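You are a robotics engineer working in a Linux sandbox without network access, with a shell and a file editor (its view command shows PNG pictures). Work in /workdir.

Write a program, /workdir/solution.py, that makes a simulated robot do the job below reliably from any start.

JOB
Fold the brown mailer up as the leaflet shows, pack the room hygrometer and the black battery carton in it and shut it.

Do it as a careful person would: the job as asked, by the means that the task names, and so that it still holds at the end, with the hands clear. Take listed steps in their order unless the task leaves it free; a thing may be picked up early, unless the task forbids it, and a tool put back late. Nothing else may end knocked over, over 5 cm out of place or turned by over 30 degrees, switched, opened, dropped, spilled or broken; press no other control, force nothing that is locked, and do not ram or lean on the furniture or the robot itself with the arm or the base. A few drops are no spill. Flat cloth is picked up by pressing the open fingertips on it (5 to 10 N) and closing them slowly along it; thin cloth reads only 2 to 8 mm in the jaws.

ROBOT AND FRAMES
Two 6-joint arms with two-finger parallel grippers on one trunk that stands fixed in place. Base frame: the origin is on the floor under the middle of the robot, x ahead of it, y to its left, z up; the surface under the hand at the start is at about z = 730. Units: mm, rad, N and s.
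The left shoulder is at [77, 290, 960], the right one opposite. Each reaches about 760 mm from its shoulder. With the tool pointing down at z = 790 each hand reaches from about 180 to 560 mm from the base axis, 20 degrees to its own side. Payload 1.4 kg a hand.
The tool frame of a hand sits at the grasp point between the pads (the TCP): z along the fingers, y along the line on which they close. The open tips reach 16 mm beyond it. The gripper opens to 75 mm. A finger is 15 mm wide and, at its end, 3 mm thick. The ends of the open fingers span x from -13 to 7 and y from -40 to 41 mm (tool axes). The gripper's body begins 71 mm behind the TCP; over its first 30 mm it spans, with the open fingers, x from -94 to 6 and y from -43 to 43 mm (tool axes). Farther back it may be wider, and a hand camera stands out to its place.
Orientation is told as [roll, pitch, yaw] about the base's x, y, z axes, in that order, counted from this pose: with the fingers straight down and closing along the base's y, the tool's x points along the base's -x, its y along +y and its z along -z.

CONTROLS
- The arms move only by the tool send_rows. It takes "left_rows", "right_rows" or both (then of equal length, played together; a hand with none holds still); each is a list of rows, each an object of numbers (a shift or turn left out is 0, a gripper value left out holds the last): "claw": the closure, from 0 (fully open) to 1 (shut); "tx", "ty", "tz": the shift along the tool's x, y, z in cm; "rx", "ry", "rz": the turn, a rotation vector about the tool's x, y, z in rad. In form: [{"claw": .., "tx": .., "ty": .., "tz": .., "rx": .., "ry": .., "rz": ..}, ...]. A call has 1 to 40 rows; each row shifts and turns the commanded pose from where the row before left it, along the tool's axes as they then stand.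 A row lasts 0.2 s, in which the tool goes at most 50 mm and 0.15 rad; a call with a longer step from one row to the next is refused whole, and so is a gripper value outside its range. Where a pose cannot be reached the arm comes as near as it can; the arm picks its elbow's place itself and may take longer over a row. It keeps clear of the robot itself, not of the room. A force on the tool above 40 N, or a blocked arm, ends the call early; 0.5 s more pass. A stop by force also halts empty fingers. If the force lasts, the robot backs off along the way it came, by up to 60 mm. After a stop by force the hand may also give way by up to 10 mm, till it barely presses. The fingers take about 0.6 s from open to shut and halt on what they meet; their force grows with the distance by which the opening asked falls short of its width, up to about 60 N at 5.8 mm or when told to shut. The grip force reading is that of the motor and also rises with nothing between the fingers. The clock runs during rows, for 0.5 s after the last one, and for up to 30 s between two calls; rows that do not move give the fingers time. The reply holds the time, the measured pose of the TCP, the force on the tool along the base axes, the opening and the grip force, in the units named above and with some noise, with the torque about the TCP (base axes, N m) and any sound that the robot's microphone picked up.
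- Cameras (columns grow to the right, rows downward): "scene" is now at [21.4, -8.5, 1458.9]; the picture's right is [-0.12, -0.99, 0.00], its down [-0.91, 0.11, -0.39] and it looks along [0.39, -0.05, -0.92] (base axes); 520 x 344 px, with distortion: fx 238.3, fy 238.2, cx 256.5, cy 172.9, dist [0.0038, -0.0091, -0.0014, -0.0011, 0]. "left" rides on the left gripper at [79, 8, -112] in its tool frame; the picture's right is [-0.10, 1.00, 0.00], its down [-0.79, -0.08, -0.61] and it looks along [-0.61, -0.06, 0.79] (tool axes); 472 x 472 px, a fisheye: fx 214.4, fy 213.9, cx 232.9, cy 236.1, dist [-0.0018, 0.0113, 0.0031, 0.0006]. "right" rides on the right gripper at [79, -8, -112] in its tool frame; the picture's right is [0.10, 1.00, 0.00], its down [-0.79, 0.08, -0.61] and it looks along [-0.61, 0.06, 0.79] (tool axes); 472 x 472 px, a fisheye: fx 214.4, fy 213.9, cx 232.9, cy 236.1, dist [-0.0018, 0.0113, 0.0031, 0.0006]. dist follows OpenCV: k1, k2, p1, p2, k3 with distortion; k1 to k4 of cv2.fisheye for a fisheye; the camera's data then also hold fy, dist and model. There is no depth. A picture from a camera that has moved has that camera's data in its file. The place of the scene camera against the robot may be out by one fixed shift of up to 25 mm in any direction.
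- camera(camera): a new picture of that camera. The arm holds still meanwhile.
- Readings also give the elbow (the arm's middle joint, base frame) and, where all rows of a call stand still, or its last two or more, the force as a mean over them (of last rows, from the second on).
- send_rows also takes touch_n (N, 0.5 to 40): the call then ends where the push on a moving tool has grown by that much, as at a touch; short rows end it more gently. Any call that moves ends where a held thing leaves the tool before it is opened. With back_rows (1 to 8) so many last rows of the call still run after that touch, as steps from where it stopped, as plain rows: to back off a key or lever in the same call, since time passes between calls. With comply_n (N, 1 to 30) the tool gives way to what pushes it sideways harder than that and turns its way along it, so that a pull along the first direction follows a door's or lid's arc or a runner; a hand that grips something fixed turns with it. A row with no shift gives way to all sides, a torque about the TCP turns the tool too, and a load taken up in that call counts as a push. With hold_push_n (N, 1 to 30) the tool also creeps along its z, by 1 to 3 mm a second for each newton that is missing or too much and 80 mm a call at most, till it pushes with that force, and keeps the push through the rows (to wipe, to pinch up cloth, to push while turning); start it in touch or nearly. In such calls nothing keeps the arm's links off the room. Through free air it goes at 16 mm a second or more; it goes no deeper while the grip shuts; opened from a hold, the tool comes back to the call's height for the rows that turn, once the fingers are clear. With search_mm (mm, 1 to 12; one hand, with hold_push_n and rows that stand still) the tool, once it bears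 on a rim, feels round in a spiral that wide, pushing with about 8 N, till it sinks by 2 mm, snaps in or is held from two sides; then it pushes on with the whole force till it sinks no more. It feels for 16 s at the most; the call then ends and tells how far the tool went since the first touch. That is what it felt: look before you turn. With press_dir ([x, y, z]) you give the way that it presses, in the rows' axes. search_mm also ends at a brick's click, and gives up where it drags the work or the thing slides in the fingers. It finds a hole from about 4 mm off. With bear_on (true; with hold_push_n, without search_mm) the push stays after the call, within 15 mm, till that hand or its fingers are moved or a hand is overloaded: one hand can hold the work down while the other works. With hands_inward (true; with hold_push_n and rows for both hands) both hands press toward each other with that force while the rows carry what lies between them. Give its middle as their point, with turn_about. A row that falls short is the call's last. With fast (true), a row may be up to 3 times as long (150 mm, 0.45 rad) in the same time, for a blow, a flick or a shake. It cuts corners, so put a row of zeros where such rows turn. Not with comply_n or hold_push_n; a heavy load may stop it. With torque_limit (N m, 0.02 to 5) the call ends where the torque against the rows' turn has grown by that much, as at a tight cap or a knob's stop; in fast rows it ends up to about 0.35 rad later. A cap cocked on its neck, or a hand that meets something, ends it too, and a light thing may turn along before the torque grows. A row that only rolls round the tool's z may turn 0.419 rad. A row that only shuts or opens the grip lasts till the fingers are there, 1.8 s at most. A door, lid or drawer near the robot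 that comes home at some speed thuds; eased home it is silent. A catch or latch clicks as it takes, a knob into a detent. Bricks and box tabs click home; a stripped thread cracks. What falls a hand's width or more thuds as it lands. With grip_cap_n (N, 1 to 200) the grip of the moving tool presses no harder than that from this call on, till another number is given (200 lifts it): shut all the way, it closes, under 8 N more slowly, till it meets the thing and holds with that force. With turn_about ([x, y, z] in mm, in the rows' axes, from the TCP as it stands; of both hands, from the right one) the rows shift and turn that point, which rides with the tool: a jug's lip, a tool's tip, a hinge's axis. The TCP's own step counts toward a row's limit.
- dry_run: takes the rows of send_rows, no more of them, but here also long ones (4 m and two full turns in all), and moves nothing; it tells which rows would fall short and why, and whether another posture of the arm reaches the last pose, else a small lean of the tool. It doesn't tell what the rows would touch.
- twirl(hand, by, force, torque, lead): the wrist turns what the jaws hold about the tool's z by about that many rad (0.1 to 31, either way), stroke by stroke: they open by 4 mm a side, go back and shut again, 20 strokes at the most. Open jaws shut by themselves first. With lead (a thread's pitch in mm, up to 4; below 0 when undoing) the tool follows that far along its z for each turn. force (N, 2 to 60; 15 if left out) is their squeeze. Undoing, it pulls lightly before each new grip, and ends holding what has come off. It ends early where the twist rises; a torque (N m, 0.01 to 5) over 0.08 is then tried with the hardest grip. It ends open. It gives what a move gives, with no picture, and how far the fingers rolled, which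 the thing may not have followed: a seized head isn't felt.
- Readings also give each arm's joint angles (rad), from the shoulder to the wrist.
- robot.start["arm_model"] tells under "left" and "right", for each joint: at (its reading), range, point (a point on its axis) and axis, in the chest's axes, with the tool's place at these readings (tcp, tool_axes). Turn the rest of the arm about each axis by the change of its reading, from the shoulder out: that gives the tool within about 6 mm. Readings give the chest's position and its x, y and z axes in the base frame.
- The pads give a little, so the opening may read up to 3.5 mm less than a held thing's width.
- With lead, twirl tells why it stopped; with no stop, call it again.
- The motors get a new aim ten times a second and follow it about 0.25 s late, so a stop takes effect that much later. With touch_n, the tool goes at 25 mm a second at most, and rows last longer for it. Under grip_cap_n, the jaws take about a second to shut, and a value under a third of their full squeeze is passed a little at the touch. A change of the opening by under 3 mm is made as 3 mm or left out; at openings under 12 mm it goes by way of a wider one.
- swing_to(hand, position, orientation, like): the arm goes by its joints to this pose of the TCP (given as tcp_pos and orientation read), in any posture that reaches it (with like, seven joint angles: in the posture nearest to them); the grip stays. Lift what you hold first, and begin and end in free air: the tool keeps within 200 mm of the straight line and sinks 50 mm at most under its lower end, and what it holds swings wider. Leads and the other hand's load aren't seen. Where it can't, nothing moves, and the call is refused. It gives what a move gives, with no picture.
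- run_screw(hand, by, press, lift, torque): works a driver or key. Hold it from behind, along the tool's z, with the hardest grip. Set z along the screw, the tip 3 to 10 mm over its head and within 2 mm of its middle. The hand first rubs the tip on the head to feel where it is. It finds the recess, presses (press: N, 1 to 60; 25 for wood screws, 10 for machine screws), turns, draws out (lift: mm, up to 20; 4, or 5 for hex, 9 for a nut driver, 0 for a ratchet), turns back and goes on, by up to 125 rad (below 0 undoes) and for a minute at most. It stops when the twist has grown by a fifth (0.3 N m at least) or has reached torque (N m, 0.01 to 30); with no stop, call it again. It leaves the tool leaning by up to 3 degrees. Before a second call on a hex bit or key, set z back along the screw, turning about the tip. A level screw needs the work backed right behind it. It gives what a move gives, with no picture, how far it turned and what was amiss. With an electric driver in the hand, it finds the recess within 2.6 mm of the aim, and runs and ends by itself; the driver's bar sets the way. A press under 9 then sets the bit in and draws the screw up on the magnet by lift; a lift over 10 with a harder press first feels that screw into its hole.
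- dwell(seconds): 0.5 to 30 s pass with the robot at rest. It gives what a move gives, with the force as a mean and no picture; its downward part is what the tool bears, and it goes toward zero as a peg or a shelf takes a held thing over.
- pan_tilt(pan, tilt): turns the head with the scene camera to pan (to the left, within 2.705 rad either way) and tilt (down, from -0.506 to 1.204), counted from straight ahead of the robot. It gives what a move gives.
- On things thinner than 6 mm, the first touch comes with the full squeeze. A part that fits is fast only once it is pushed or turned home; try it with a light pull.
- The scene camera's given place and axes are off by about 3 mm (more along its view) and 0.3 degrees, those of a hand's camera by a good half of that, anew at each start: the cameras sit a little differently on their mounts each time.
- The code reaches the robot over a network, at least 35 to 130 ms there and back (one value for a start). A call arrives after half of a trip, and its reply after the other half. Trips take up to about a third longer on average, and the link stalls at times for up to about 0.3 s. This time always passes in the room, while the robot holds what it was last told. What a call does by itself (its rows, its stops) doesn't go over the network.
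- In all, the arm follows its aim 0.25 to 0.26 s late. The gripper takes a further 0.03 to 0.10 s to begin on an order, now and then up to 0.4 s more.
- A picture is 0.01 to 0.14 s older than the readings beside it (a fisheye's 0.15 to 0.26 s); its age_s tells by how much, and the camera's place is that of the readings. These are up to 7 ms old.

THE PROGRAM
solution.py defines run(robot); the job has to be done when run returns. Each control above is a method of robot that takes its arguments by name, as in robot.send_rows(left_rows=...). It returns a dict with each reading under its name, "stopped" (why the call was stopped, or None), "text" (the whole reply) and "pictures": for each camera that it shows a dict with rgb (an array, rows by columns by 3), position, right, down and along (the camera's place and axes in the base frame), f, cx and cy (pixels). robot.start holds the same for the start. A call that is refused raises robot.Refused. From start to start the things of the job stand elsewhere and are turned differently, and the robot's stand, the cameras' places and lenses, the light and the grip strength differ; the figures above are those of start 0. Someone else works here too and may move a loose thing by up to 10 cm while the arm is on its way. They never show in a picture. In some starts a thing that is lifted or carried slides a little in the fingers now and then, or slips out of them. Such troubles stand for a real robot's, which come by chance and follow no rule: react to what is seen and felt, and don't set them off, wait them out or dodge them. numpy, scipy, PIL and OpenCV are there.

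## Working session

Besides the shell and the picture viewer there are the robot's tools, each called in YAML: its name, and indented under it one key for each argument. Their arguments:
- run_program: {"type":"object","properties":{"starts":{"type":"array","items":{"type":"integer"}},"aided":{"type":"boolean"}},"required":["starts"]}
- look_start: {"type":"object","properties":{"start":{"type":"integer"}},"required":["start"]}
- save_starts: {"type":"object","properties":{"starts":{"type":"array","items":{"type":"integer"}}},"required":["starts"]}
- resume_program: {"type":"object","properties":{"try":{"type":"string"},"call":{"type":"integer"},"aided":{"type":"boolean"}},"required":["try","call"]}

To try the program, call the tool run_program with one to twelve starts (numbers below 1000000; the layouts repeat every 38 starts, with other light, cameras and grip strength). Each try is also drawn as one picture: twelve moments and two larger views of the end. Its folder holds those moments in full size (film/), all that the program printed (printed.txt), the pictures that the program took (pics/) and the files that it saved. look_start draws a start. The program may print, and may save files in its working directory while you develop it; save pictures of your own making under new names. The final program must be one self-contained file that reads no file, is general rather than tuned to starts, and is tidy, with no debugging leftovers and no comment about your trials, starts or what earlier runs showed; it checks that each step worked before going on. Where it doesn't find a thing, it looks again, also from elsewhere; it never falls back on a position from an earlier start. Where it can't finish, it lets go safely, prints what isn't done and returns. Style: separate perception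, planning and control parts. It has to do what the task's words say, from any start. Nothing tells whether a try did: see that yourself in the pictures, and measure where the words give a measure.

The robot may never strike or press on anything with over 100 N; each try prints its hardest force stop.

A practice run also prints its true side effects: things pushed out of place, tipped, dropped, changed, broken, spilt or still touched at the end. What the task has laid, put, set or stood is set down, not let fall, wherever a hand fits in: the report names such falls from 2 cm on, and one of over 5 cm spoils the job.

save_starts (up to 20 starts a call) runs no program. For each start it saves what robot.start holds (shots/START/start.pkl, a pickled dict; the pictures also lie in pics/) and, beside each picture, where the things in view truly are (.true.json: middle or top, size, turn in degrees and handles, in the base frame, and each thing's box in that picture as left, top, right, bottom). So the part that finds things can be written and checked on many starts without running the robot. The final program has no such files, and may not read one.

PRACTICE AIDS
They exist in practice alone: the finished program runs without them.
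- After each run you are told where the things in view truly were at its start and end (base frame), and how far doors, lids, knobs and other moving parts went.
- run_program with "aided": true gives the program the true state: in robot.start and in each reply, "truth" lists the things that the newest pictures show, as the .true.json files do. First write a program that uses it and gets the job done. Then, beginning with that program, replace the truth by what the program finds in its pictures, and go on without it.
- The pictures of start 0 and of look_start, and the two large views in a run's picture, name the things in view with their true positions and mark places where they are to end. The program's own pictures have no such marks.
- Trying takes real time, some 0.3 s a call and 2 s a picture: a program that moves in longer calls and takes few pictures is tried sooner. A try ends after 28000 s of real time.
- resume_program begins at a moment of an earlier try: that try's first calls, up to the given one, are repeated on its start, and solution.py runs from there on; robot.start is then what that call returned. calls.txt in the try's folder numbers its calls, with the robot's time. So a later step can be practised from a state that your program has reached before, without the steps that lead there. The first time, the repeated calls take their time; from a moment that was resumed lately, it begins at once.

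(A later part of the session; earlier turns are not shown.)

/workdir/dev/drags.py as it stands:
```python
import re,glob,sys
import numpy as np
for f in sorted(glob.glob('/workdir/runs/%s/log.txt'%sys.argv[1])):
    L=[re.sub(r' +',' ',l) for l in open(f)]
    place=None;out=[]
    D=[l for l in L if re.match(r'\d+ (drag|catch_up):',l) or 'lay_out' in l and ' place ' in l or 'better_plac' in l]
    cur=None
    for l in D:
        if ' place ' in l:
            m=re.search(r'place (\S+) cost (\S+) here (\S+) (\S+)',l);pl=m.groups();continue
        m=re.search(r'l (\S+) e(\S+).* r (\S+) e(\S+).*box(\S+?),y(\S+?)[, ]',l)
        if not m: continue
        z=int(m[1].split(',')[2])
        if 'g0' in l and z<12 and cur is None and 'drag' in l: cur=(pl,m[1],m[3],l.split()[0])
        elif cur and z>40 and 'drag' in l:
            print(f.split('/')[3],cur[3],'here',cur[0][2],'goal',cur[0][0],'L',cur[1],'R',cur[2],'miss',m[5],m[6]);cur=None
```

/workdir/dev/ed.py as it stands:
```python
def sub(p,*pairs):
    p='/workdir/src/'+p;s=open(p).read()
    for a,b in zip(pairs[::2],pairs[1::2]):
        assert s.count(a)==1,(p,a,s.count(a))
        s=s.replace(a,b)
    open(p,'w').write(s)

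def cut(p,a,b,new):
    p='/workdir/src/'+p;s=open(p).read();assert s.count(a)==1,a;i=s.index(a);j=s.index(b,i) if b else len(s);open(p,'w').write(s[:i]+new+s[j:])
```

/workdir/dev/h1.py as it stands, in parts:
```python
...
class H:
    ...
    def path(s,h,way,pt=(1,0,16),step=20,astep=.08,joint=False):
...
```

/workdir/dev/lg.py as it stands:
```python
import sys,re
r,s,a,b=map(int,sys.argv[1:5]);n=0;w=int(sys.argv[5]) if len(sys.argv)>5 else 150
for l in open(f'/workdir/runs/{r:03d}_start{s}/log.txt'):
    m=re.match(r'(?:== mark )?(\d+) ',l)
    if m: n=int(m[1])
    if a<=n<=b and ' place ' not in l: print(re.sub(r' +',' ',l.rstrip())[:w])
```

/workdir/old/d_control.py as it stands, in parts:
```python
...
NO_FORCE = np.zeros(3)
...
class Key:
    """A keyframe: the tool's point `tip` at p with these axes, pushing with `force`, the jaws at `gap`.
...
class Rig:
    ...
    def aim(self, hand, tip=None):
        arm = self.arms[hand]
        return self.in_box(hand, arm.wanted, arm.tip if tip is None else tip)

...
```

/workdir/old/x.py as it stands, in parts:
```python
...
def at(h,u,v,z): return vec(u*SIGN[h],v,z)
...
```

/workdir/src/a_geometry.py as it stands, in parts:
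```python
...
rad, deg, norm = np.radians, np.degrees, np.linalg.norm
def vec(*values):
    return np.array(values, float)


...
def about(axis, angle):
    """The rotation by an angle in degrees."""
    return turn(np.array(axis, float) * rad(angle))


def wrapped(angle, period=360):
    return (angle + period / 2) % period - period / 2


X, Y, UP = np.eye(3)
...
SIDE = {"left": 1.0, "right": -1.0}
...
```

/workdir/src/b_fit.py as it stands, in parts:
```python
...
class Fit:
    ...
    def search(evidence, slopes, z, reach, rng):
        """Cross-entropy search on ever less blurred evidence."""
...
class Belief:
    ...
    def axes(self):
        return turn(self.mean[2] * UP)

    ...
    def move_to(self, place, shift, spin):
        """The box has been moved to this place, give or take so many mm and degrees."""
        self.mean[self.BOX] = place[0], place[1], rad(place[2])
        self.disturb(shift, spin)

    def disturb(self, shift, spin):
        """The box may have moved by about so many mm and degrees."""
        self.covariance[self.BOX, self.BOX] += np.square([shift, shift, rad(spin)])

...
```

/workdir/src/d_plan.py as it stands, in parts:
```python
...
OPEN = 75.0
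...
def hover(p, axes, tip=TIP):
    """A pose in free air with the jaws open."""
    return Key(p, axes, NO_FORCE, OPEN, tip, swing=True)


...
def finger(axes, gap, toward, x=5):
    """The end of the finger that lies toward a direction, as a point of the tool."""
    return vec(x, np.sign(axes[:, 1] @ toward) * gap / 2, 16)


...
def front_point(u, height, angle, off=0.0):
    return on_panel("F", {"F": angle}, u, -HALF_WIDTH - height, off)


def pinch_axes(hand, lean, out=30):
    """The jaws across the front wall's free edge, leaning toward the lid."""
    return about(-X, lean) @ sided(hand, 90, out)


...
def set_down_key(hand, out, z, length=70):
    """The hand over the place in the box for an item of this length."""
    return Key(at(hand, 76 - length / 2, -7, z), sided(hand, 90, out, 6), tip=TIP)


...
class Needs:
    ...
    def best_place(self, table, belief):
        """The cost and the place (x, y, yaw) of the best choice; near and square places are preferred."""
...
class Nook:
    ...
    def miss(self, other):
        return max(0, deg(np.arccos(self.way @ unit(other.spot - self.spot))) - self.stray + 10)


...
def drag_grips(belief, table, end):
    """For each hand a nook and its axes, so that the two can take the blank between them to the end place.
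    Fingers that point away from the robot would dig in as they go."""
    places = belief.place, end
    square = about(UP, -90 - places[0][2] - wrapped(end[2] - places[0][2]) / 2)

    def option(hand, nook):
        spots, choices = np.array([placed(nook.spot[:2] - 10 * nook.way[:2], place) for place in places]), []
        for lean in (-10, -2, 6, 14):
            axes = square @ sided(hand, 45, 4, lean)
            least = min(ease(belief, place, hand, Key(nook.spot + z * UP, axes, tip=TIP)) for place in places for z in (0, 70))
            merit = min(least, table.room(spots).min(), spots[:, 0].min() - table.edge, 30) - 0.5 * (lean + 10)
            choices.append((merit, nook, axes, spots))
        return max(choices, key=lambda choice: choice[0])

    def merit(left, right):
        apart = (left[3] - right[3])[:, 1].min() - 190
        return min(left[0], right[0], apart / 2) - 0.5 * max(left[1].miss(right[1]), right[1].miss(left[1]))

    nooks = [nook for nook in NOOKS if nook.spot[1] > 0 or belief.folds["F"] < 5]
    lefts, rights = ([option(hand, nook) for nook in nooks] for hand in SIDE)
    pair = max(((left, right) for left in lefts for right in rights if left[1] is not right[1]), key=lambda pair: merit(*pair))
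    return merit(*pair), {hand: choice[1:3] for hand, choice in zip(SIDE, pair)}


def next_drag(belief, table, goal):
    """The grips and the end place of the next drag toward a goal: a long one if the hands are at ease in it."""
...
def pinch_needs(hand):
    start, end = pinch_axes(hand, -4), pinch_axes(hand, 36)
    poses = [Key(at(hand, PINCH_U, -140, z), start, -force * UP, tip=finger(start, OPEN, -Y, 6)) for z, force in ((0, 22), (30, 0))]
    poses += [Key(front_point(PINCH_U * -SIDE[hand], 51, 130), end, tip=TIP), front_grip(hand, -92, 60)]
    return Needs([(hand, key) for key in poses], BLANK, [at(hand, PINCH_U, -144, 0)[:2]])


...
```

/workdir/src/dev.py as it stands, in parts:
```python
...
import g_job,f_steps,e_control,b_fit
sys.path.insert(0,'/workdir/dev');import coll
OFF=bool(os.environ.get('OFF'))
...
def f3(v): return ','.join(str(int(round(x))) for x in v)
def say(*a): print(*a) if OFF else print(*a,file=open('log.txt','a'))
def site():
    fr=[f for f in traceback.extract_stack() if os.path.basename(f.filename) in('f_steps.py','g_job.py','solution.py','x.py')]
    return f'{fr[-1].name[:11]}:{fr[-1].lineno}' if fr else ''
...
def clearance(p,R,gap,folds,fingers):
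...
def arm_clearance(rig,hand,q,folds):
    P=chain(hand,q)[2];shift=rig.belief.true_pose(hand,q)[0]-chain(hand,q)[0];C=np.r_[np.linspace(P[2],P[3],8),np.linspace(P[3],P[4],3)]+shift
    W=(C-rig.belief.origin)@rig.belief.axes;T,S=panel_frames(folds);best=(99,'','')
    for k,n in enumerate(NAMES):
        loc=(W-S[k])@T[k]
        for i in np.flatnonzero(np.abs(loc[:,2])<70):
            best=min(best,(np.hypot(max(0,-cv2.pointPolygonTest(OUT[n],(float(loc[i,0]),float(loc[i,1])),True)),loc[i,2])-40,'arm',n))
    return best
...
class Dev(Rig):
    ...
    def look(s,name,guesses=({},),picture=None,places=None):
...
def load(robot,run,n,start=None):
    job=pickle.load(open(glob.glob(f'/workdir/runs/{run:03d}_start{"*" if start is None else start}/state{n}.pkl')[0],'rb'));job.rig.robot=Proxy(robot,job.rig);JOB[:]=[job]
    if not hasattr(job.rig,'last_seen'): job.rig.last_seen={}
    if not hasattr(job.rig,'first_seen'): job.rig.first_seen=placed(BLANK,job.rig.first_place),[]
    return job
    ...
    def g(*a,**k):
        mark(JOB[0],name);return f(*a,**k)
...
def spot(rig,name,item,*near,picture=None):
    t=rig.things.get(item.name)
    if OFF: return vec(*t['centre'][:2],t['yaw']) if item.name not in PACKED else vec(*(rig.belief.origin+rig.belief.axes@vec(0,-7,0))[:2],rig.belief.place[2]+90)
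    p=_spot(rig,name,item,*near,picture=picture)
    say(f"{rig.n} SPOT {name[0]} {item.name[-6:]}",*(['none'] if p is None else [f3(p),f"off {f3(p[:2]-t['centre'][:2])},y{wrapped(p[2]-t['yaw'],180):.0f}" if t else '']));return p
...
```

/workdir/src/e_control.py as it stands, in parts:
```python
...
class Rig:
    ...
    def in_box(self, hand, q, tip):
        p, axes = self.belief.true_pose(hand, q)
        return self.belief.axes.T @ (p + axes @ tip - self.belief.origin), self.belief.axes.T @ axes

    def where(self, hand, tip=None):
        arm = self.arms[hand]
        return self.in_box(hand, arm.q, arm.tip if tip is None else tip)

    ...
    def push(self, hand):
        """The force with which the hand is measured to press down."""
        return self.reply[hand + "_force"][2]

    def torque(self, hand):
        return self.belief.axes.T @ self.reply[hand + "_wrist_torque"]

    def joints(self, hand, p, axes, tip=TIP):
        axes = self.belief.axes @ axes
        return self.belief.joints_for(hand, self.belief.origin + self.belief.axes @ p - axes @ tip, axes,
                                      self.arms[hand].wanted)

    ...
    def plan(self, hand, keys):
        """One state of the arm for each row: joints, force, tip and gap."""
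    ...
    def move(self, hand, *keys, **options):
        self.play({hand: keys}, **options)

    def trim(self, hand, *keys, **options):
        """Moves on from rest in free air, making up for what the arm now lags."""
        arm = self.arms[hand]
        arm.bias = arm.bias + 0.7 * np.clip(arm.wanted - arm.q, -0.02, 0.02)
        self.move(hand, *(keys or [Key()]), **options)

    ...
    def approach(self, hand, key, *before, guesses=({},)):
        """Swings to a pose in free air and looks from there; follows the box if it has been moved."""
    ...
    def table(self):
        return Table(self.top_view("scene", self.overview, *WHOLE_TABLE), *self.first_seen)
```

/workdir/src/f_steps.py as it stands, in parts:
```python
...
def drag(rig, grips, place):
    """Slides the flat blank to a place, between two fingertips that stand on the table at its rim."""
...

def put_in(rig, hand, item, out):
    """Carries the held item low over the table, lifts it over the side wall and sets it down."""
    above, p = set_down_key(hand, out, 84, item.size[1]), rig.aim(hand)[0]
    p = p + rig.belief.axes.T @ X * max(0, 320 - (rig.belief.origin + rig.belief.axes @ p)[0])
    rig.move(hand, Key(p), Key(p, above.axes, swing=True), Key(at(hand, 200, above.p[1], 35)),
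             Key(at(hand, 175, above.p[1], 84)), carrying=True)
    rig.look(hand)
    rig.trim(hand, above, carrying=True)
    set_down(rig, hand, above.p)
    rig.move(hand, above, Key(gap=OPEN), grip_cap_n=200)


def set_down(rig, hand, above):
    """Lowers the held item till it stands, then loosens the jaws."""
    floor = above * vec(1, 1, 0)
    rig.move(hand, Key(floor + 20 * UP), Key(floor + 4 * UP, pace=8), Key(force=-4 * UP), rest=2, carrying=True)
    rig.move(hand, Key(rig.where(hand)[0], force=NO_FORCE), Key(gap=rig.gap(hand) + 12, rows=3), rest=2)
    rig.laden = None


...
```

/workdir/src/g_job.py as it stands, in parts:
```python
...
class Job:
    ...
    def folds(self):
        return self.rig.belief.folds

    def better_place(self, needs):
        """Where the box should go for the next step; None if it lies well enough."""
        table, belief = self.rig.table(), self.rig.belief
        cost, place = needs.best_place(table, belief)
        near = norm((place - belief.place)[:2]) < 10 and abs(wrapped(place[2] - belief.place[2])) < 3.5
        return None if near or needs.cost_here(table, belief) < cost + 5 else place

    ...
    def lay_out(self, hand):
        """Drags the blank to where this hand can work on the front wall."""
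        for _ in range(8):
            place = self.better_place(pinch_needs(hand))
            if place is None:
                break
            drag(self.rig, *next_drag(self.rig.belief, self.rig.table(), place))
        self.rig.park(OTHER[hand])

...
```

```bash
cd /workdir; python3 dev/lg.py 118 74 312 326 250; cat > dev/t74.py <<'E'
import sys,pickle,glob;sys.path.insert(0,'/workdir/src')
import os;os.environ['OFF']='1'
from dev import *
job=pickle.load(open(sys.argv[1],'rb'));rig=job.rig;b=rig.belief;hand=rig.laden
out=float(sys.argv[2]);item=HYGROMETER
above, p = set_down_key(hand, out, 84, item.size[1]), rig.aim(hand)[0]
print(rig.aim(hand)[1].round(2))
keys=[Key(p), Key(p, above.axes, swing=True), Key(at(hand, 200, above.p[1], 35)),Key(at(hand, 175, above.p[1], 84))]
for q,f,tip,gap in rig.plan(hand,keys):
    P,R=rig.in_box(hand,q,np.zeros(3))
    print(f3(P),f3(100*R[:,0]),clearance(P,R,54,b.folds,True),arm_clearance(rig,hand,q,b.folds))
E
python3 dev/t74.py runs/118_start74/state354.pkl 10
```

```text
312 leave_wall:445 r 101,-10,110 e-3,-2,0 F0,-1,-2 g75 box-2,4,2,y-0 ri=98
313 LOOK r q0.64 c1 n32 tip 103,-15,108 box-2,1,2,y-1
314 leave_wall:445 l -105,-8,111 e0,0,1 F0,0,-2 g74 box-2,1,1,y-1 li=98
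315 LOOK l q0.74 c2 n44 tip -107,-8,111 box-5,1,1,y-0
== mark 315 pack_hygrometer 399,-26,-92 t577
316 pack:129 l -503,-147,238 e-2,-2,-2 F-1,0,-1 g74 r 455,-117,240 e-3,-2,-1 F-2,-3,-2 g75 box-5,1,1,y-0 [spacer -581,161,13,y2]
317 LOOK s q0.78 c0 n84 at 396,-21,-92 box0,5,1,y-0
319 SPOT s ometer 488,296,-104 off -3,-1,y2
320 pick:494 l -321,82,87 e-2,-1,-3 F0,-4,0 g74 box0,5,1,y-0 [mb nut -507,208,7,y2]
321 pick:495 l -321,83,89 e-1,0,-1 F-1,2,-1 g74 box0,5,1,y-0
322 SPOT l ometer 488,292,-106 off -3,-5,y0
323 pick:494 l -319,79,36 e-4,-4,-4 F0,0,2 g74 box0,5,1,y-0 [ometer -267,111,10,y-14] [spacer -577,210,13,y2]
324 pick:495 l -317,86,41 e-2,2,1 F-1,1,-2 g74 box0,5,1,y-0 [ometer -251,118,10,y-14]
325 SPOT l ometer 516,224,-110 off -5,-3,y-4
!! Trouble in packing the hygrometer: the room hygrometer is not where it was ['pack_hygrometer:143', 'pack:139', 'pick:498']
326 let_go:25 l -319,75,101 e-1,1,1 F0,0,-2 g74 box0,5,1,y-0
[[-0.3 -1.   0.1]
 [-0.9  0.3  0.2]
 [-0.2  0.  -1. ]]
-246,111,46 -28,-94,-17 (np.float64(29.649982827750367), np.str_('fin'), 'table') (np.float64(67.35519136520612), 'arm', 'lw')
-248,109,46 -39,-91,-17 (np.float64(29.386095416792443), np.str_('fin'), 'table') (np.float64(65.38034383363926), 'arm', 'lw')
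-249,108,46 -49,-85,-17 (np.float64(29.125300471442262), np.str_('fin'), 'table') (np.float64(63.47280262792215), 'arm', 'lw')
-251,107,46 -59,-79,-17 (np.float64(28.8607408257732), np.str_('fin'), 'table') (np.float64(61.63994956493549), 'arm', 'lw')
-252,107,46 -68,-72,-17 (np.float64(28.587671307884793), np.str_('fin'), 'table') (np.float64(59.88897042398527), 'arm', 'lw')
-252,106,46 -76,-63,-17 (np.float64(28.303619475925856), np.str_('fin'), 'table') (np.float64(58.22683704862126), 'arm', 'lw')
-253,107,46 -82,-54,-17 (np.float64(28.00849144237196), np.str_('fin'), 'table') (np.float64(56.66011326129555), 'arm', 'lw')
-253,107,46 -88,-44,-17 (np.float64(27.70462046090379), np.str_('fin'), 'table') (np.float64(55.19486795803863), 'arm', 'lw')
-252,108,46 -93,-33,-17 (np.float64(27.396757061256764), np.str_('fin'), 'table') (np.float64(53.83657852188142), 'arm', 'lw')
-251,109,46 -96,-22,-17 (np.float64(20.353366826679046), np.str_('body'), 'lw') (np.float64(52.59005087135816), 'arm', 'lw')
-249,110,46 -98,-11,-17 (np.float64(17.528949050733218), np.str_('body'), 'lw') (np.float64(51.459258261204425), 'arm', 'lw')
-247,111,46 -98,1,-17 (np.float64(20.26559620372326), np.str_('body'), 'lw') (np.float64(50.44733928825724), 'arm', 'lw')
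-241,94,47 -98,1,-17 (np.float64(8.622777141646825), np.str_('body'), 'lw') (np.float64(45.279460890015756), 'arm', 'lw')
-234,77,48 -98,1,-17 (np.float64(1.7494963969509674), np.str_('body'), 'lw') (np.float64(43.90314763810464), 'arm', 'lw')
-228,60,48 -98,1,-17 (np.float64(1.181234200296998), np.str_('body'), 'lw') (np.float64(46.497077350720375), 'arm', 'lw')
-221,43,49 -98,1,-17 (np.float64(-1.0849082753207782), np.str_('body'), 'lw') (np.float64(52.724679012756994), 'arm', 'lw')
-215,26,50 -98,1,-17 (np.float64(7.0241454356674655), np.str_('fin'), 'lw') (99, '', '')
-208,8,50 -98,1,-17 (np.float64(30.37121420757151), np.str_('fin'), 'table') (99, '', '')
-202,-9,51 -98,1,-17 (np.float64(31.011242846355092), np.str_('fin'), 'table') (99, '', '')
-193,-9,67 -98,1,-17 (np.float64(47.34304236487681), np.str_('fin'), 'table') (99, '', '')
-185,-9,84 -98,1,-17 (np.float64(63.6771824491552), np.str_('fin'), 'table') (99, '', '')
-177,-9,100 -98,1,-17 (np.float64(80.01135244041501), np.str_('fin'), 'table') (99, '', '')
```

```bash
cd /workdir; grep "== mark" runs/118_start70/log.txt | awk '{printf "%s:%s ", $3,$4}'; echo; grep -h "stopped" runs/118_*/log.txt | grep -v "held thing" | cut -c1-200; grep -h -A1 "put_in:519" runs/11[678]_*/log.txt | grep LOOK | awk '{printf "%s/%s ", $4,$6}'; python3 dev/pinch.py '118_start70' '118_start54' '118_start62' '118_start60'
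```

```text
0:survey 3:raise_front 15:pinch_front 122:pinch_front 223:pinch_front 325:pinch_front 344:set_front 347:press_front 359:first_ears 384:second_ears 409:first_wall 423:clamp_ears 435:roll_wall 450:seat_wall 459:second_wall 463:roll_wall 478:seat_wall 489:pack_hygrometer 503:put_in 513:pack_carton 527:put_in 537:fold_wings 542:fold_wing 562:fold_wing 579:shut 583:crease_tuck 589:wedge_tuck 603:swing_lid 
121 pinch_front:161 l -86,-64,1 e-2,-3,0 F0,-1,4 g55/4 box3,3,1,y0   ['stopped in row 4 (left hand): the force on the tool passed i']
25 pinch_front:161 l -87,-61,2 e-3,0,1 F-1,-3,6 g70/8 box1,1,2,y-0 F=3  ['stopped in row 4 (left hand): the arm was blocked (hand on s']
26 pinch_front:161 l -87,-61,2 e-3,0,1 F-1,-3,7 g69/7 r 503,-132,242 e0,0,1 F-1,0,0 g75 box1,1,2,y-0   ['stopped in row 4 (left hand): the arm was blocked (hand on s']
!! Trouble in raising the front wall: stopped in row 4 (left hand): the arm was blocked (hand on something outside); the commanded pose is now the measured one ['raise_front:62', 'pinch_front:161', 'm
q0.77/n21 q0.70/n22 q0.80/n17 q0.81/n18 q0.64/n35 q0.57/n27 q0.75/n28 q0.61/n20 q0.79/n19 q0.78/n20 q0.79/n19 q0.81/n14 q0.79/n15 q0.75/n18 q0.76/n24 q0.67/n17 q0.76/n22 q0.78/n18 q0.80/n18 q0.71/n19 q0.42/n27 q0.71/n27 q0.79/n17 ## 118_start54
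53 395,19,-90 l e-6,-6,-3 b3,4,2,y0 k4 g69/6 |g66/8 F3 |g65/15 F11 |g63/8 F26 |g44 F5 F~6(6)/0.4
72 395,18,-90 l e-6,-6,-3 b3,3,2,y1 k4 g72/6 |g66/10 |g65/16 F15 |g63/8 F30 |g59/15 F47 > F21 F~21(21)/0.4
91 394,18,-89 l e-7,-5,-3 b2,4,2,y0 k4 g69/5 |g63/11 |g62/12 F31 |g55/13 F46 |g55/11 F64 > F32 F~32(32)/0.5
110 394,18,-89 l e-6,-5,-3 b3,3,2,y0 k4 g60/6 |g55/4 |g51/17 F42 |g51/16 F56 |g50/11 F75 > F38 F~38(38)/0.6
130 395,17,-89 l e-6,-5,-3 b3,4,2,y-0 k4 g60/5 |g44 F52 |g22/2 F81 |g2/41 F111 |g3/19 F129 > F69 F~68(69)/0.8
## 118_start60
13 372,144,-89 l e-2,-4,0 b5,2,2,y0 k3 g73/5 |g56/6 |g38 |g15 |g0/24 F~1(0)/0.6
31 369,141,-88 l e-3,-1,1 b4,2,2,y0 k4 g72/5 |g66/19 F2 |g66/16 F10 |g50 F5 |g28 F~6(5)/0.5
50 370,140,-89 l e-3,-5,0 b4,3,2,y1 k3 g73/6 |g64/8 |g64/15 F14 |g59/16 F29 |g59/16 F47 > F22 F~24(22)/0.6
68 369,140,-89 l e-4,-5,0 b5,3,2,y1 k4 g69/4 |g60/12 F25 |g56/12 F34 |g55/15 F48 |g51/13 F69 > F36 F~35(36)/0.6
87 372,139,-89 l e-3,-2,0 b4,2,2,y1 k3 g61/6 |g50 F44 |g29/4 F71 |g12 F100 |g3/18 F125 > F68 F~68(68)/0.8
## 118_start62
13 389,28,-89 l e-6,-1,-2 b1,1,2,y-0 k5 g73/7 |g70/8 F3 F~-2(0)/0.7
39 408,27,-90 r e7,-9,-6 b4,1,2,y0 k3 g73/4 |g66/11 |g45 |g22 |g0 F~1(1)/0.4
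57 404,27,-91 r e6,-9,-5 b5,2,2,y-0 k5 g73/5 |g66/18 F3 |g65/16 F11 |g56 F6 |g31 F~5(6)/0.4
77 398,25,-91 r e6,-9,-5 b4,1,2,y0 k6 g72/5 |g67/17 F10 |g67/14 F18 |g59/8 F32 |g58/15 F50 > F23 F~22(23)/0.4
98 400,24,-92 r e6,-9,-6 b4,1,2,y-0 k5 g70/6 |g62/11 F26 |g61/12 F35 |g55/16 F49 |g54/11 F67 > F34 F~31(34)/0.5
118 401,25,-92 r e8,-11,-6 b4,0,2,y-1 k3 g64/5 |g56/5 |g44/2 F58 |g28 F88 |g9 F120 > F128 > F67 F~66(67)/0.8
## 118_start70
15 420,-56,-83 l e-7,-4,-5 b0,4,2,y0 k6 g73/4 |g67/16 F3 |g66/14 F12 |g54 F5 |g31 F~6(6)/0.4
122 405,-20,-86 l e-9,-6,-5 b-2,2,2,y-0 k5 g73/4 |g67/15 F9 |g67/13 F18 |g57 F9 |g34 F~10(9)/0.3
223 404,-20,-86 l e-8,-5,-5 b-1,2,2,y-0 k5 g73/6 |g65/15 F11 |g64/13 F19 |g59/16 F34 |g58/14 F52 > F24 F~26(24)/0.5
325 404,-21,-86 l e-8,-5,-4 b-1,2,2,y-0 k5 g66/6 |g57/4 F36 |g43/4 F60 |g26 F90 |g2/55 F128 > F69 F~69(69)/0.8
```

```bash
cd /workdir; grep " place " runs/118_start70/log.txt | head -24 | cut -c1-130; python3 dev/drags.py '118_*' | sed 's/_start/:/' | cut -c1-130 | awk '!($1=="118:70" && $2>140)'
```

```text
   raise_front:58 place 410,-60,-90 cost 0+0 here 398,-61,-103 0+408 edge 252
   raise_front:58 place 410,-60,-90 cost 0+0 here 398,-61,-103 51+3 edge 252
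   better_plac:20 place 410,-60,-90 cost 0+0 here 398,-61,-103 0+408 edge 252
   better_plac:20 place 420,-60,-85 cost 0+0 here 420,-56,-83 2+0 edge 256
   better_plac:20 place 420,-40,-90 cost 0+0 here 417,-54,-82 10+0 edge 256
   better_plac:20 place 420,-20,-90 cost 0+0 here 405,-40,-87 20+0 edge 256
   better_plac:20 place 420,-20,-90 cost 0+0 here 404,-29,-87 24+0 edge 256
   better_plac:20 place 420,-20,-90 cost 0+0 here 404,-28,-87 23+0 edge 256
   better_plac:20 place 420,-20,-90 cost 0+0 here 404,-28,-87 23+0 edge 256
   better_plac:20 place 420,-20,-90 cost 0+0 here 404,-28,-87 23+0 edge 256
   better_plac:20 place 420,-20,-90 cost 0+0 here 405,-19,-86 25+0 edge 256
   better_plac:20 place 420,-20,-90 cost 0+0 here 405,-20,-86 24+0 edge 256
   better_plac:20 place 420,-20,-90 cost 0+0 here 403,-18,-85 31+0 edge 256
   better_plac:20 place 420,-20,-90 cost 0+0 here 404,-20,-86 28+0 edge 256
   better_plac:20 place 420,-20,-90 cost 0+0 here 404,-19,-86 28+0 edge 256
   better_plac:20 place 420,-20,-90 cost 0+0 here 404,-20,-86 28+0 edge 256
   better_plac:20 place 420,-20,-90 cost 0+0 here 404,-20,-86 27+0 edge 256
   better_plac:20 place 420,-20,-90 cost 0+0 here 404,-20,-86 28+0 edge 256
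   better_plac:20 place 420,-20,-90 cost 0+0 here 404,-20,-86 29+0 edge 256
   better_plac:20 place 420,-20,-90 cost 0+0 here 404,-20,-86 28+0 edge 256
   better_plac:20 place 420,-20,-90 cost 0+0 here 403,-19,-86 30+0 edge 256
   better_plac:20 place 420,-20,-90 cost 0+0 here 404,-20,-86 28+0 edge 256
   better_plac:20 place 420,-20,-90 cost 0+0 here 404,-21,-86 28+0 edge 256
   better_plac:20 place 420,-20,-90 cost 0+0 here 404,-20,-86 27+0 edge 256
118:54 7 here 414,66,-199 goal 410,40,-90 L 190,-85,-3 R -116,269,-3 miss -2,7,2 -1
118:54 17 here 412,78,-185 goal 400,40,-90 L 190,-85,-2 R -112,269,-4 miss 4,12,2 -3
118:54 28 here 404,62,-173 goal 400,40,-90 L -184,-85,-1 R 149,146,-1 miss 12,4,2 -1
118:54 37 here 395,62,-130 goal 400,40,-90 L -186,-84,-2 R 189,83,-2 miss 0,-3,2 -5
118:54 46 here 393,30,-105 goal 390,20,-90 L -188,-85,-3 R 188,82,-3 miss 5,8,2 0
118:60 7 here 394,213,-60 goal 360,120,-100 L -189,82,-1 R 187,-88,-4 miss 5,6,2 2
118:62 7 here 365,23,-86 goal 390,20,-90 L -187,84,1 R 190,-86,-3 miss -5,-1,2 1
118:64 7 here 318,20,-67 goal 390,20,-90 L -191,83,-2 R 187,-87,-4 miss 8,0,2 1
118:66 7 here 318,109,-64 goal 360,120,-100 L -189,84,-1 R 187,-86,-1 miss 7,1,2 0
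118:66 16 here 361,118,-100 goal 360,140,-95 L -188,85,-2 R 190,-84,-3 miss 2,1,2 0
118:68 7 here 415,-25,-51 goal 420,-40,-90 L -192,82,0 R 189,-85,-3 miss -2,-3,2 2
118:70 7 here 398,-61,-103 goal 410,-60,-90 L -188,-85,-3 R 187,80,-3 miss -4,13,2 7
118:70 39 here 417,-54,-82 goal 420,-40,-90 L -191,82,-2 R 184,81,-4 miss 1,-13,2 3
118:70 50 here 405,-40,-87 goal 420,-20,-90 L -189,82,-3 R 186,81,-5 miss 8,-14,2 3
118:70 61 here 404,-29,-87 goal 420,-20,-90 L -189,81,-3 R 190,81,-5 miss 8,-14,2 3
118:70 72 here 404,-28,-87 goal 420,-20,-90 L -190,82,-3 R 189,79,-5 miss 8,-14,2 3
118:70 83 here 404,-28,-87 goal 420,-20,-90 L -190,82,-3 R 188,80,-5 miss 7,-14,2 3
118:70 94 here 404,-28,-87 goal 420,-20,-90 L -189,82,-3 R 187,79,-6 miss -1,-13,2 4
118:70 105 here 405,-19,-86 goal 420,-20,-90 L -191,83,-3 R 186,80,-5 miss -1,-13,2 4
118:70 115 here 405,-20,-86 goal 420,-20,-90 L -188,82,-4 R 190,81,-5 miss -1,-13,2 4
118:71 7 here 326,39,-85 goal 380,120,-90 L -187,82,1 R 192,-85,-2 miss -1,3,2 -1
118:72 7 here 359,-152,-55 goal 380,-120,-90 L -190,83,-1 R 186,-84,-5 miss 3,3,2 2
118:73 7 here 433,-47,-117 goal 440,20,-95 L -189,-85,-5 R 188,80,-1 miss 19,3,1 -7
118:74 7 here 442,28,-136 goal 420,0,-90 L -184,-87,-8 R 191,82,-1 miss -8,9,2 -1
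118:74 16 here 445,-14,-92 goal 430,-20,-90 L -188,-87,-4 R 189,-86,-3 miss -8,20,2 -2
118:74 24 here 445,-14,-92 goal 430,-20,-90 L -191,-85,-4 R 189,-86,-3 miss -8,20,2 -2
118:74 34 here 446,-14,-92 goal 430,-20,-90 L -192,-86,-4 R 188,-86,-3 miss -8,20,2 -2
118:74 43 here 445,-14,-92 goal 430,-20,-90 L -191,-85,-4 R 188,-85,-3 miss -8,20,2 -2
118:74 51 here 446,-14,-92 goal 430,-20,-90 L -191,-86,-4 R 188,-86,-3 miss -8,20,2 -2
118:74 60 here 446,-14,-92 goal 420,-20,-90 L -191,-85,-4 R 189,-86,-3 miss -3,28,2 -1
118:74 69 here 445,-19,-91 goal 430,-20,-90 L -189,-86,-4 R 189,-85,-3 miss -3,18,2 -1
118:75 7 here 364,109,-57 goal 380,100,-90 L -188,82,-1 R 188,-83,-1 miss 5,7,2 1
```

```bash
cd /workdir; python3 - <<'E'
import sys;sys.path.insert(0,'/workdir/dev')
from ed import sub,cut
sub('d_plan.py','''    square = about(UP, -90 - places[0][2] - wrapped(end[2] - places[0][2]) / 2)
''','''    halfway = about(UP, -places[0][2] - wrapped(end[2] - places[0][2]) / 2)
    square, shift = about(UP, -90) @ halfway, halfway @ vec(*(end - belief.place)[:2], 0)
''','''        return min(left[0], right[0], apart / 2) - 0.5 * max(left[1].miss(right[1]), right[1].miss(left[1]))
''','''        pulling = np.clip(-(left[1].way + right[1].way) @ shift, 0, 15)
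        return min(left[0], right[0], apart / 2) - 0.5 * max(left[1].miss(right[1]), right[1].miss(left[1])) - pulling
''','belief.folds["F"] < 5]','belief.folds["F"] < 15]')
sub('g_job.py','''        for _ in range(8):
            place = self.better_place(pinch_needs(hand))
            if place is None:
                break
            drag(self.rig, *next_drag(self.rig.belief, self.rig.table(), place))
''','''        belief, idle = self.rig.belief, 0
        for _ in range(8):
            before, place = belief.place, self.better_place(pinch_needs(hand))
            if place is None or idle == 2:
                break
            drag(self.rig, *next_drag(belief, self.rig.table(), place))
            idle += int(norm(belief.place - before) < 5)
''')
cut('f_steps.py','def put_in(','def set_down(','''def put_in(rig, hand, item, out):
    """Carries the held item low over the table and round the lid's wing, lifts it over the side wall and sets it down."""
    above = set_down_key(hand, out, 84, item.size[1])
    wide, beside, entry = (at(hand, u, above.p[1], z) for u, z in ((275, 35), (200, 35), (175, 84)))
    for _ in range(3):
        p = rig.aim(hand)[0]
        p = at(hand, max(275, -SIDE[hand] * p[0]), *p[1:])
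        p = p + rig.belief.axes.T @ X * max(0, 320 - (rig.belief.origin + rig.belief.axes @ p)[0])
        rig.move(hand, Key(p), Key(wide, above.axes, swing=True), Key(beside), Key(entry), carrying=True)
        rig.search()
        rig.look(hand)
        if norm(rig.where(hand)[0] - entry) < 20:
            break
    rig.trim(hand, above, carrying=True)
    set_down(rig, hand, above.p)
    rig.move(hand, above, Key(gap=OPEN), grip_cap_n=200)


''')
E
grep -n "def place" -A4 src/b_fit.py; cat > dev/t75.py <<'E'
import sys,pickle,glob;sys.path.insert(0,'/workdir/src')
import os;os.environ['OFF']='1'
from dev import *
import d_plan
for f in sorted(glob.glob('/workdir/runs/11[678]_*/state3.pkl')):
    job=pickle.load(open(f,'rb'));rig=job.rig;b=rig.belief;table=rig.table()
    hand=min(SIDE,key=lambda h:pinch_needs(h).best_place(table,b)[0]);o=f.split('/')[3][-2:]+' '+f3(b.place)
    for k in range(6):
        place=job.better_place(pinch_needs(hand))
        if place is None: break
        grips,end=next_drag(b,table,place);m,_=drag_grips(b,table,end)
        o+=f" [{' '.join(f3(g[0].spot[:2]) for g in grips.values())} m{m:.0f}] {f3(end)}"
        b.move_to(end,1,1)
    if k: print(o)
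E
python3 dev/t75.py
```

```text
77:    def placed(self, x):
78-        """The camera in the box frame. x: the box's x, y and yaw, the camera's shift and turn."""
79-        box, error = turn(x[2] * UP), turn(x[6:9])
80-        self.camera.axes = box.T @ error @ self.axes
81-        self.camera.position = box.T @ (self.pivot + error @ (self.position - self.pivot) + x[3:6]
--
352:    def place(self):
353-        return vec(self.mean[0], self.mean[1], wrapped(deg(self.mean[2]) + 90) - 90)
354-
355-    @property
356-    def folds(self):
40 402,-90,-110 [-174,-70 174,70 m30] 366,-63,-95 [-174,-70 174,70 m30] 380,-60,-90
41 375,141,-97 [-174,70 174,-70 m30] 380,120,-90
42 400,27,-123 [-174,-70 174,70 m30] 400,20,-110
44 403,2,-60 [-174,70 174,-70 m30] 396,31,-75
46 377,66,-108 [-174,-70 174,70 m30] 370,40,-100
47 407,11,-63 [-174,70 174,-70 m26] 410,20,-90
48 387,123,-97 [-174,70 174,-70 m30] 380,120,-90
49 330,63,-78 [-174,70 174,-70 m30] 430,60,-70
    place 300,0,-120 cost 2+31 here 273,-28,-118 0+143 edge 110
59 273,-28,-118 [-128,137 128,137 m22] 261,-108,-73 [-174,70 174,-70 m27] 310,-80,-60
50 289,-67,-64 [-174,70 174,-70 m25] 333,19,-94 [-174,-70 174,70 m30] 350,80,-105
51 341,8,-78 [-174,-70 174,70 m14] 350,20,-105
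52 397,96,-116 [-174,-70 174,70 m22] 400,100,-90
54 413,66,-199 [174,-70 -101,258 m26] 413,62,-184 [174,-70 -101,258 m9] 412,79,-169 [-174,-70 128,137 m18] 411,57,-124 [-174,-70 174,70 m26] 410,22,-94
56 358,135,-110 [-174,-70 174,70 m22] 380,140,-90
58 423,-74,-73 [-174,-70 174,-70 m25] 430,-60,-85
60 394,213,-60 [-174,70 174,-70 m19] 368,142,-90
61 350,9,-119 [-174,-70 174,70 m30] 370,20,-100
62 365,23,-86 [-174,70 174,-70 m30] 390,20,-90
63 295,101,-112 [-174,-70 174,70 m26] 370,120,-95
54 414,66,-199 [174,-70 -101,258 m23] 413,82,-184 [174,-70 -101,258 m12] 413,76,-169 [-174,-70 128,137 m18] 411,55,-124 [-174,-70 174,70 m26] 410,22,-94
60 394,213,-60 [-174,70 174,-70 m19] 368,142,-90
62 365,23,-86 [-174,70 174,-70 m30] 390,20,-90
64 318,20,-67 [-174,70 174,-70 m30] 390,20,-90
66 318,109,-64 [-174,70 174,-70 m30] 360,120,-100
68 415,-25,-51 [-174,70 174,-70 m22] 420,-40,-90
70 398,-61,-103 [-174,-70 174,70 m26] 410,-60,-90
71 326,39,-85 [-174,70 174,-70 m30] 380,120,-90
72 359,-152,-55 [-174,70 174,-70 m25] 397,-104,-85
73 433,-47,-117 [-174,-70 174,70 m22] 440,20,-95
74 442,28,-136 [-174,-70 174,70 m22] 440,-19,-91 [-174,-70 174,70 m22] 420,-20,-90
75 364,109,-57 [-174,70 174,-70 m30] 380,100,-90
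```

```bash
cd /workdir; grep -n "pinch_front:16[01]\|pinch_front:158" runs/118_start62/log.txt | head -3 | cut -c1-200; sed -n 22,27p runs/118_start62/calls.txt | cut -c1-900; grep -m3 -i "block" runs/118_start62/printed.txt | cut -c1-400; python3 - <<'E'
import sys,pickle;sys.path.insert(0,'/workdir/src')
from a_geometry import *
np.set_printoptions(precision=3,suppress=True,linewidth=200)
for d,ns in (('118_start62',(24,25,26)),('118_start60',(23,24,25,26)),('118_start54',(62,63,64,65))):
    f=open('/workdir/runs/'+d+'/joints.pkl','rb')
    while True:
        try: n,at,h,wanted,loaded,drift,q,force,meas,cmd=pickle.load(f)
        except EOFError: break
        if n in ns and h=='left': print(d,n,at,'q',q,'lead',loaded-q,'drift',drift,meas)
E
```

```text
32:24 pinch_front:158 l -89,-135,-1 e-5,1,-1 F-3,-8,28 g73/7 box1,1,2,y-0   
33:25 pinch_front:161 l -87,-61,2 e-3,0,1 F-1,-3,6 g70/8 box1,1,2,y-0 F=3  ['stopped in row 4 (left hand): the arm was blocked (hand on s']
34:26 pinch_front:161 l -87,-61,2 e-3,0,1 F-1,-3,7 g69/7 r 503,-132,242 e0,0,1 F-1,0,0 g75 box1,1,2,y-0   ['stopped in row 4 (left hand): the arm was blocked (hand on s']
22 39.0 s send_rows
23 40.0 s send_rows
24 46.2 s send_rows
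25 48.1 s send_rows
26 50.0 s send_rows
27 53.9 s send_rows
118_start62 24 pinch_front:158 q [ 0.524  0.442  2.41   0.054  1.099 -0.938] lead [ 0.003  0.072  0.024 -0.008  0.086 -0.045] drift [-1.  1. -1.  1. -1. -1.] [-7.8, 3.2, 28.0]
118_start62 25 pinch_front:161 q [ 0.515  0.457  2.355  0.138  1.073 -0.941] lead [-0.007  0.093  0.039  0.066  0.03   0.02 ] drift [-1.  1. -1.  1. -1. -1.] [-2.8, 0.8, 6.5]
118_start62 26 pinch_front:161 q [ 0.508  0.46   2.35   0.147  1.061 -0.947] lead [-0.001  0.091  0.044  0.057  0.042  0.026] drift [-1.  1. -1.  1. -1. -1.] [-2.9, 1.4, 7.4]
118_start60 23 pinch_front:161 q [ 0.148  0.345  2.541  0.241  1.069 -1.352] lead [0.006 0.053 0.047 0.027 0.053 0.026] drift [-1.  1. -1.  1. -1. -1.] [-1.5, 2.4, 21.5]
118_start60 24 pinch_front:161 q [ 0.13   0.437  2.371  0.444  1.052 -1.373] lead [ 0.002  0.052  0.039 -0.015  0.057  0.   ] drift [-1.  1. -1.  1. -1. -1.] [-0.9, 0.6, 20.4]
118_start60 25 pinch_front:161 q [ 0.106  0.656  2.04   0.812  1.023 -1.414] lead [-0.003  0.042  0.026 -0.092  0.054 -0.032] drift [-1.  1. -1.  1. -1. -1.] [1.0, 1.0, 14.6]
118_start60 26 pinch_front:161 q [ 0.082  0.991  1.593  1.274  0.994 -1.47 ] lead [-0.002  0.035  0.007 -0.177  0.046 -0.052] drift [-1.  1. -1.  1. -1. -1.] [-1.3, 0.6, 13.7]
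118_start54 62 pinch_front:157 q [ 0.571  0.432  2.412  0.008  1.147 -0.947] lead [-0.     0.073  0.033  0.017  0.076 -0.047] drift [-1.  1. -1.  1. -1. -1.] [-7.0, 4.7, 27.0]
118_start54 63 pinch_front:158 q [ 0.568  0.434  2.405  0.019  1.146 -0.964] lead [ 0.002  0.071  0.041  0.006  0.078 -0.03 ] drift [-1.  1. -1.  1. -1. -1.] [-6.6, 3.0, 27.5]
118_start54 64 pinch_front:161 q [ 0.547  0.462  2.354  0.099  1.109 -0.97 ] lead [0.    0.083 0.046 0.089 0.031 0.035] drift [-1.  1. -1.  1. -1. -1.] [-3.9, 3.6, 26.2]
118_start54 65 pinch_front:161 q [ 0.505  0.521  2.21   0.308  1.038 -1.002] lead [0.002 0.084 0.049 0.031 0.058 0.021] drift [-1.  1. -1.  1. -1. -1.] [-3.2, 2.8, 25.7]
```

```bash
cd /workdir; cat > solution.py <<'E'
import sys; sys.path.insert(0,'/workdir/src')
from dev import *
def pinch(rig, hand, V):
    def edge(): return front_point(-PINCH_U * SIDE[hand], WALL, rig.belief.folds["F"])
    def inner(gap): return finger(axes, gap, Y, 6)
    lean, axes = -4, pinch_axes(hand, -4)
    rig.approach(hand, hover(edge() - 6 * Y + 30 * UP, axes, finger(axes, OPEN, -Y, 6)))
    first, spot = rig.belief.folds["F"], edge() * vec(1, 1, 0) - 6 * Y
    gap = min(OPEN, 6 - HALF_WIDTH - spot[1])
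    rig.trim(hand, Key(spot + 12 * UP, gap=gap, tip=finger(axes, gap, -Y, 6)), rest=2)
    rig.trim(hand, Key(spot, rows=2), Key(force=-22 * UP), rest=2)
    down = -UP * 26 / np.clip(rig.push(hand), 26, 34)
    rig.move(hand, Key(force=22 * down))
    while lean < 3 and rig.torque(hand)[0] < -0.1:
        lean += 0.6
        rig.move(hand, Key(axes=pinch_axes(hand, lean)))
    rig.move(hand, Key(gap=0, rows=1), rest=3, grip_cap_n=7)
    pivot = rig.aim(hand, inner(gap))[0]
    try:
        rig.move(hand, Key(pivot, pinch_axes(hand, lean + 3), V.get('f',22) * down, tip=inner(rig.gap(hand)), rows=V.get('rows',3)), rest=V.get('rest',0))
        say('   TEXT',rig.reply['text'][:300].replace('\n',' / '))
        rig.move(hand, Key(rows=3))
    except Trouble as t: say('   TROUBLE',t, rig.reply['text'][:600].replace('\n',' / '))
    rig.move(hand, Key(gap=OPEN,rows=3))
    rig.move(hand, Key(force=NO_FORCE), Key(pivot + 70 * UP, pinch_axes(hand, 5)), grip_cap_n=200)
    rig.belief.disturb(12, 2)
@guard
def run(robot):
    job=load(robot,118,13,62);rig=job.rig
    for V in ({}, dict(rows=8), dict(f=17), dict(rest=2), {}, dict(rows=1), dict(f=14)):
        say('#',V);pinch(rig,'left',V)
E
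```

```text
(no output)
```

resume_program:
  try: "118_start62"
  call: 13
  aided: true

```text
start 62: the program ran to its end; ended at 272 s after 103 calls; force stops 0; side effects: none; picture: runs/119_start62/film.png
truly, at the start (base frame, mm): brown mailer middle [359.0, 28.0, 731.0], turned -87.0 degrees; room hygrometer middle [452.0, 359.0, 740.0], turned 58.0 degrees; brown mailer inside top [363.0, 28.0, 733.0], turned -87.0 degrees; black battery carton middle [382.0, -278.0, 738.0], turned 76.0 degrees; brown mailer right wall top middle [369.0, -147.0, 731.0], turned to 0.0 degrees (shut 90.0, open 0.0); brown mailer right inner wall middle [371.0, -181.0, 731.0], turned to 0.0 degrees (shut 90.0, open 0.0); brown mailer left outer wall middle [351.0, 167.0, 731.0], turned to 0.0 degrees (shut 90.0, open 0.0); brown mailer right outer wall middle [367.0, -112.0, 731.0], turned to 0.0 degrees (shut 90.0, open 0.0); brown mailer left wall top middle [348.0, 202.0, 731.0], turned to 0.0 degrees (shut 90.0, open 0.0); brown mailer left back ear middle [447.0, 168.0, 731.0], turned to 0.0 degrees (shut 90.0, open 0.0); brown mailer left inner wall middle [346.0, 236.0, 731.0], turned to 0.0 degrees (shut 90.0, open 0.0); brown mailer right front ear middle [270.0, -113.0, 731.0], turned to -0.0 degrees (shut 90.0, open 0.0); brown mailer left front ear middle [254.0, 156.0, 731.0], turned to -0.0 degrees (shut 90.0, open 0.0); brown mailer right back ear middle [463.0, -101.0, 731.0], turned to 0.0 degrees (shut 90.0, open 0.0); brown mailer back wall middle [457.0, 34.0, 731.0], turned to -0.0 degrees (shut 90.0, open 0.0); brown mailer front wall middle [261.0, 22.0, 731.0], turned to 0.0 degrees (shut 90.0, open 0.0)
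truly, at the end (base frame, mm): brown mailer middle [393.0, 20.0, 732.0], turned -88.0 degrees; room hygrometer middle [452.0, 359.0, 740.0], turned 58.0 degrees; brown mailer inside top [397.0, 20.0, 733.0], turned -88.0 degrees; black battery carton middle [382.0, -278.0, 738.0], turned 76.0 degrees; brown mailer left front ear middle [292.0, 151.0, 732.0], turned to -0.0 degrees (shut 90.0, open 0.0); brown mailer front wall middle [296.0, 16.0, 732.0], turned to 0.9 degrees (shut 90.0, open 0.0); brown mailer left outer wall middle [388.0, 160.0, 732.0], turned to 0.0 degrees (shut 90.0, open 0.0); brown mailer left wall top middle [387.0, 195.0, 732.0], turned to -0.0 degrees (shut 90.0, open 0.0); brown mailer left inner wall middle [385.0, 229.0, 732.0], turned to -0.0 degrees (shut 90.0, open 0.0); brown mailer left back ear middle [485.0, 159.0, 732.0], turned to 0.0 degrees (shut 90.0, open 0.0); brown mailer back wall middle [492.0, 24.0, 732.0], turned to -0.0 degrees (shut 90.0, open 0.0); brown mailer right front ear middle [302.0, -118.0, 732.0], turned to 0.0 degrees (shut 90.0, open 0.0); brown mailer right outer wall middle [399.0, -120.0, 732.0], turned to 0.0 degrees (shut 90.0, open 0.0); brown mailer right wall top middle [400.0, -155.0, 732.0], turned to -0.0 degrees (shut 90.0, open 0.0); brown mailer right back ear middle [495.0, -111.0, 732.0], turned to 0.0 degrees (shut 90.0, open 0.0); brown mailer left lid wing middle [585.0, 148.0, 732.0], turned to 0.0 degrees (shut 90.0, open 0.0)
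truly, parts that move: brown mailer right wall top turns from 90 (shut) to 0 (open) degrees: 0 at the start, 0 to 0 on the way, -0 at the end; brown mailer right inner wall turns from 90 (shut) to 0 (open) degrees: 0 at the start, 0 to 0.1 on the way, 0.1 at the end; brown mailer left outer wall turns from 90 (shut) to 0 (open) degrees: 0 at the start, 0 to 0 on the way, 0 at the end; brown mailer right outer wall turns from 90 (shut) to 0 (open) degrees: 0 at the start, 0 to 0 on the way, 0 at the end; brown mailer left wall top turns from 90 (shut) to 0 (open) degrees: 0 at the start, 0 to 0 on the way, -0 at the end; brown mailer left back ear turns from 90 (shut) to 0 (open) degrees: 0 at the start, 0 to 0 on the way, 0 at the end; brown mailer left inner wall turns from 90 (shut) to 0 (open) degrees: 0 at the start, 0 to 0 on the way, -0 at the end; brown mailer right front ear turns from 90 (shut) to 0 (open) degrees: -0 at the start, -0 to -0 on the way, 0 at the end
```

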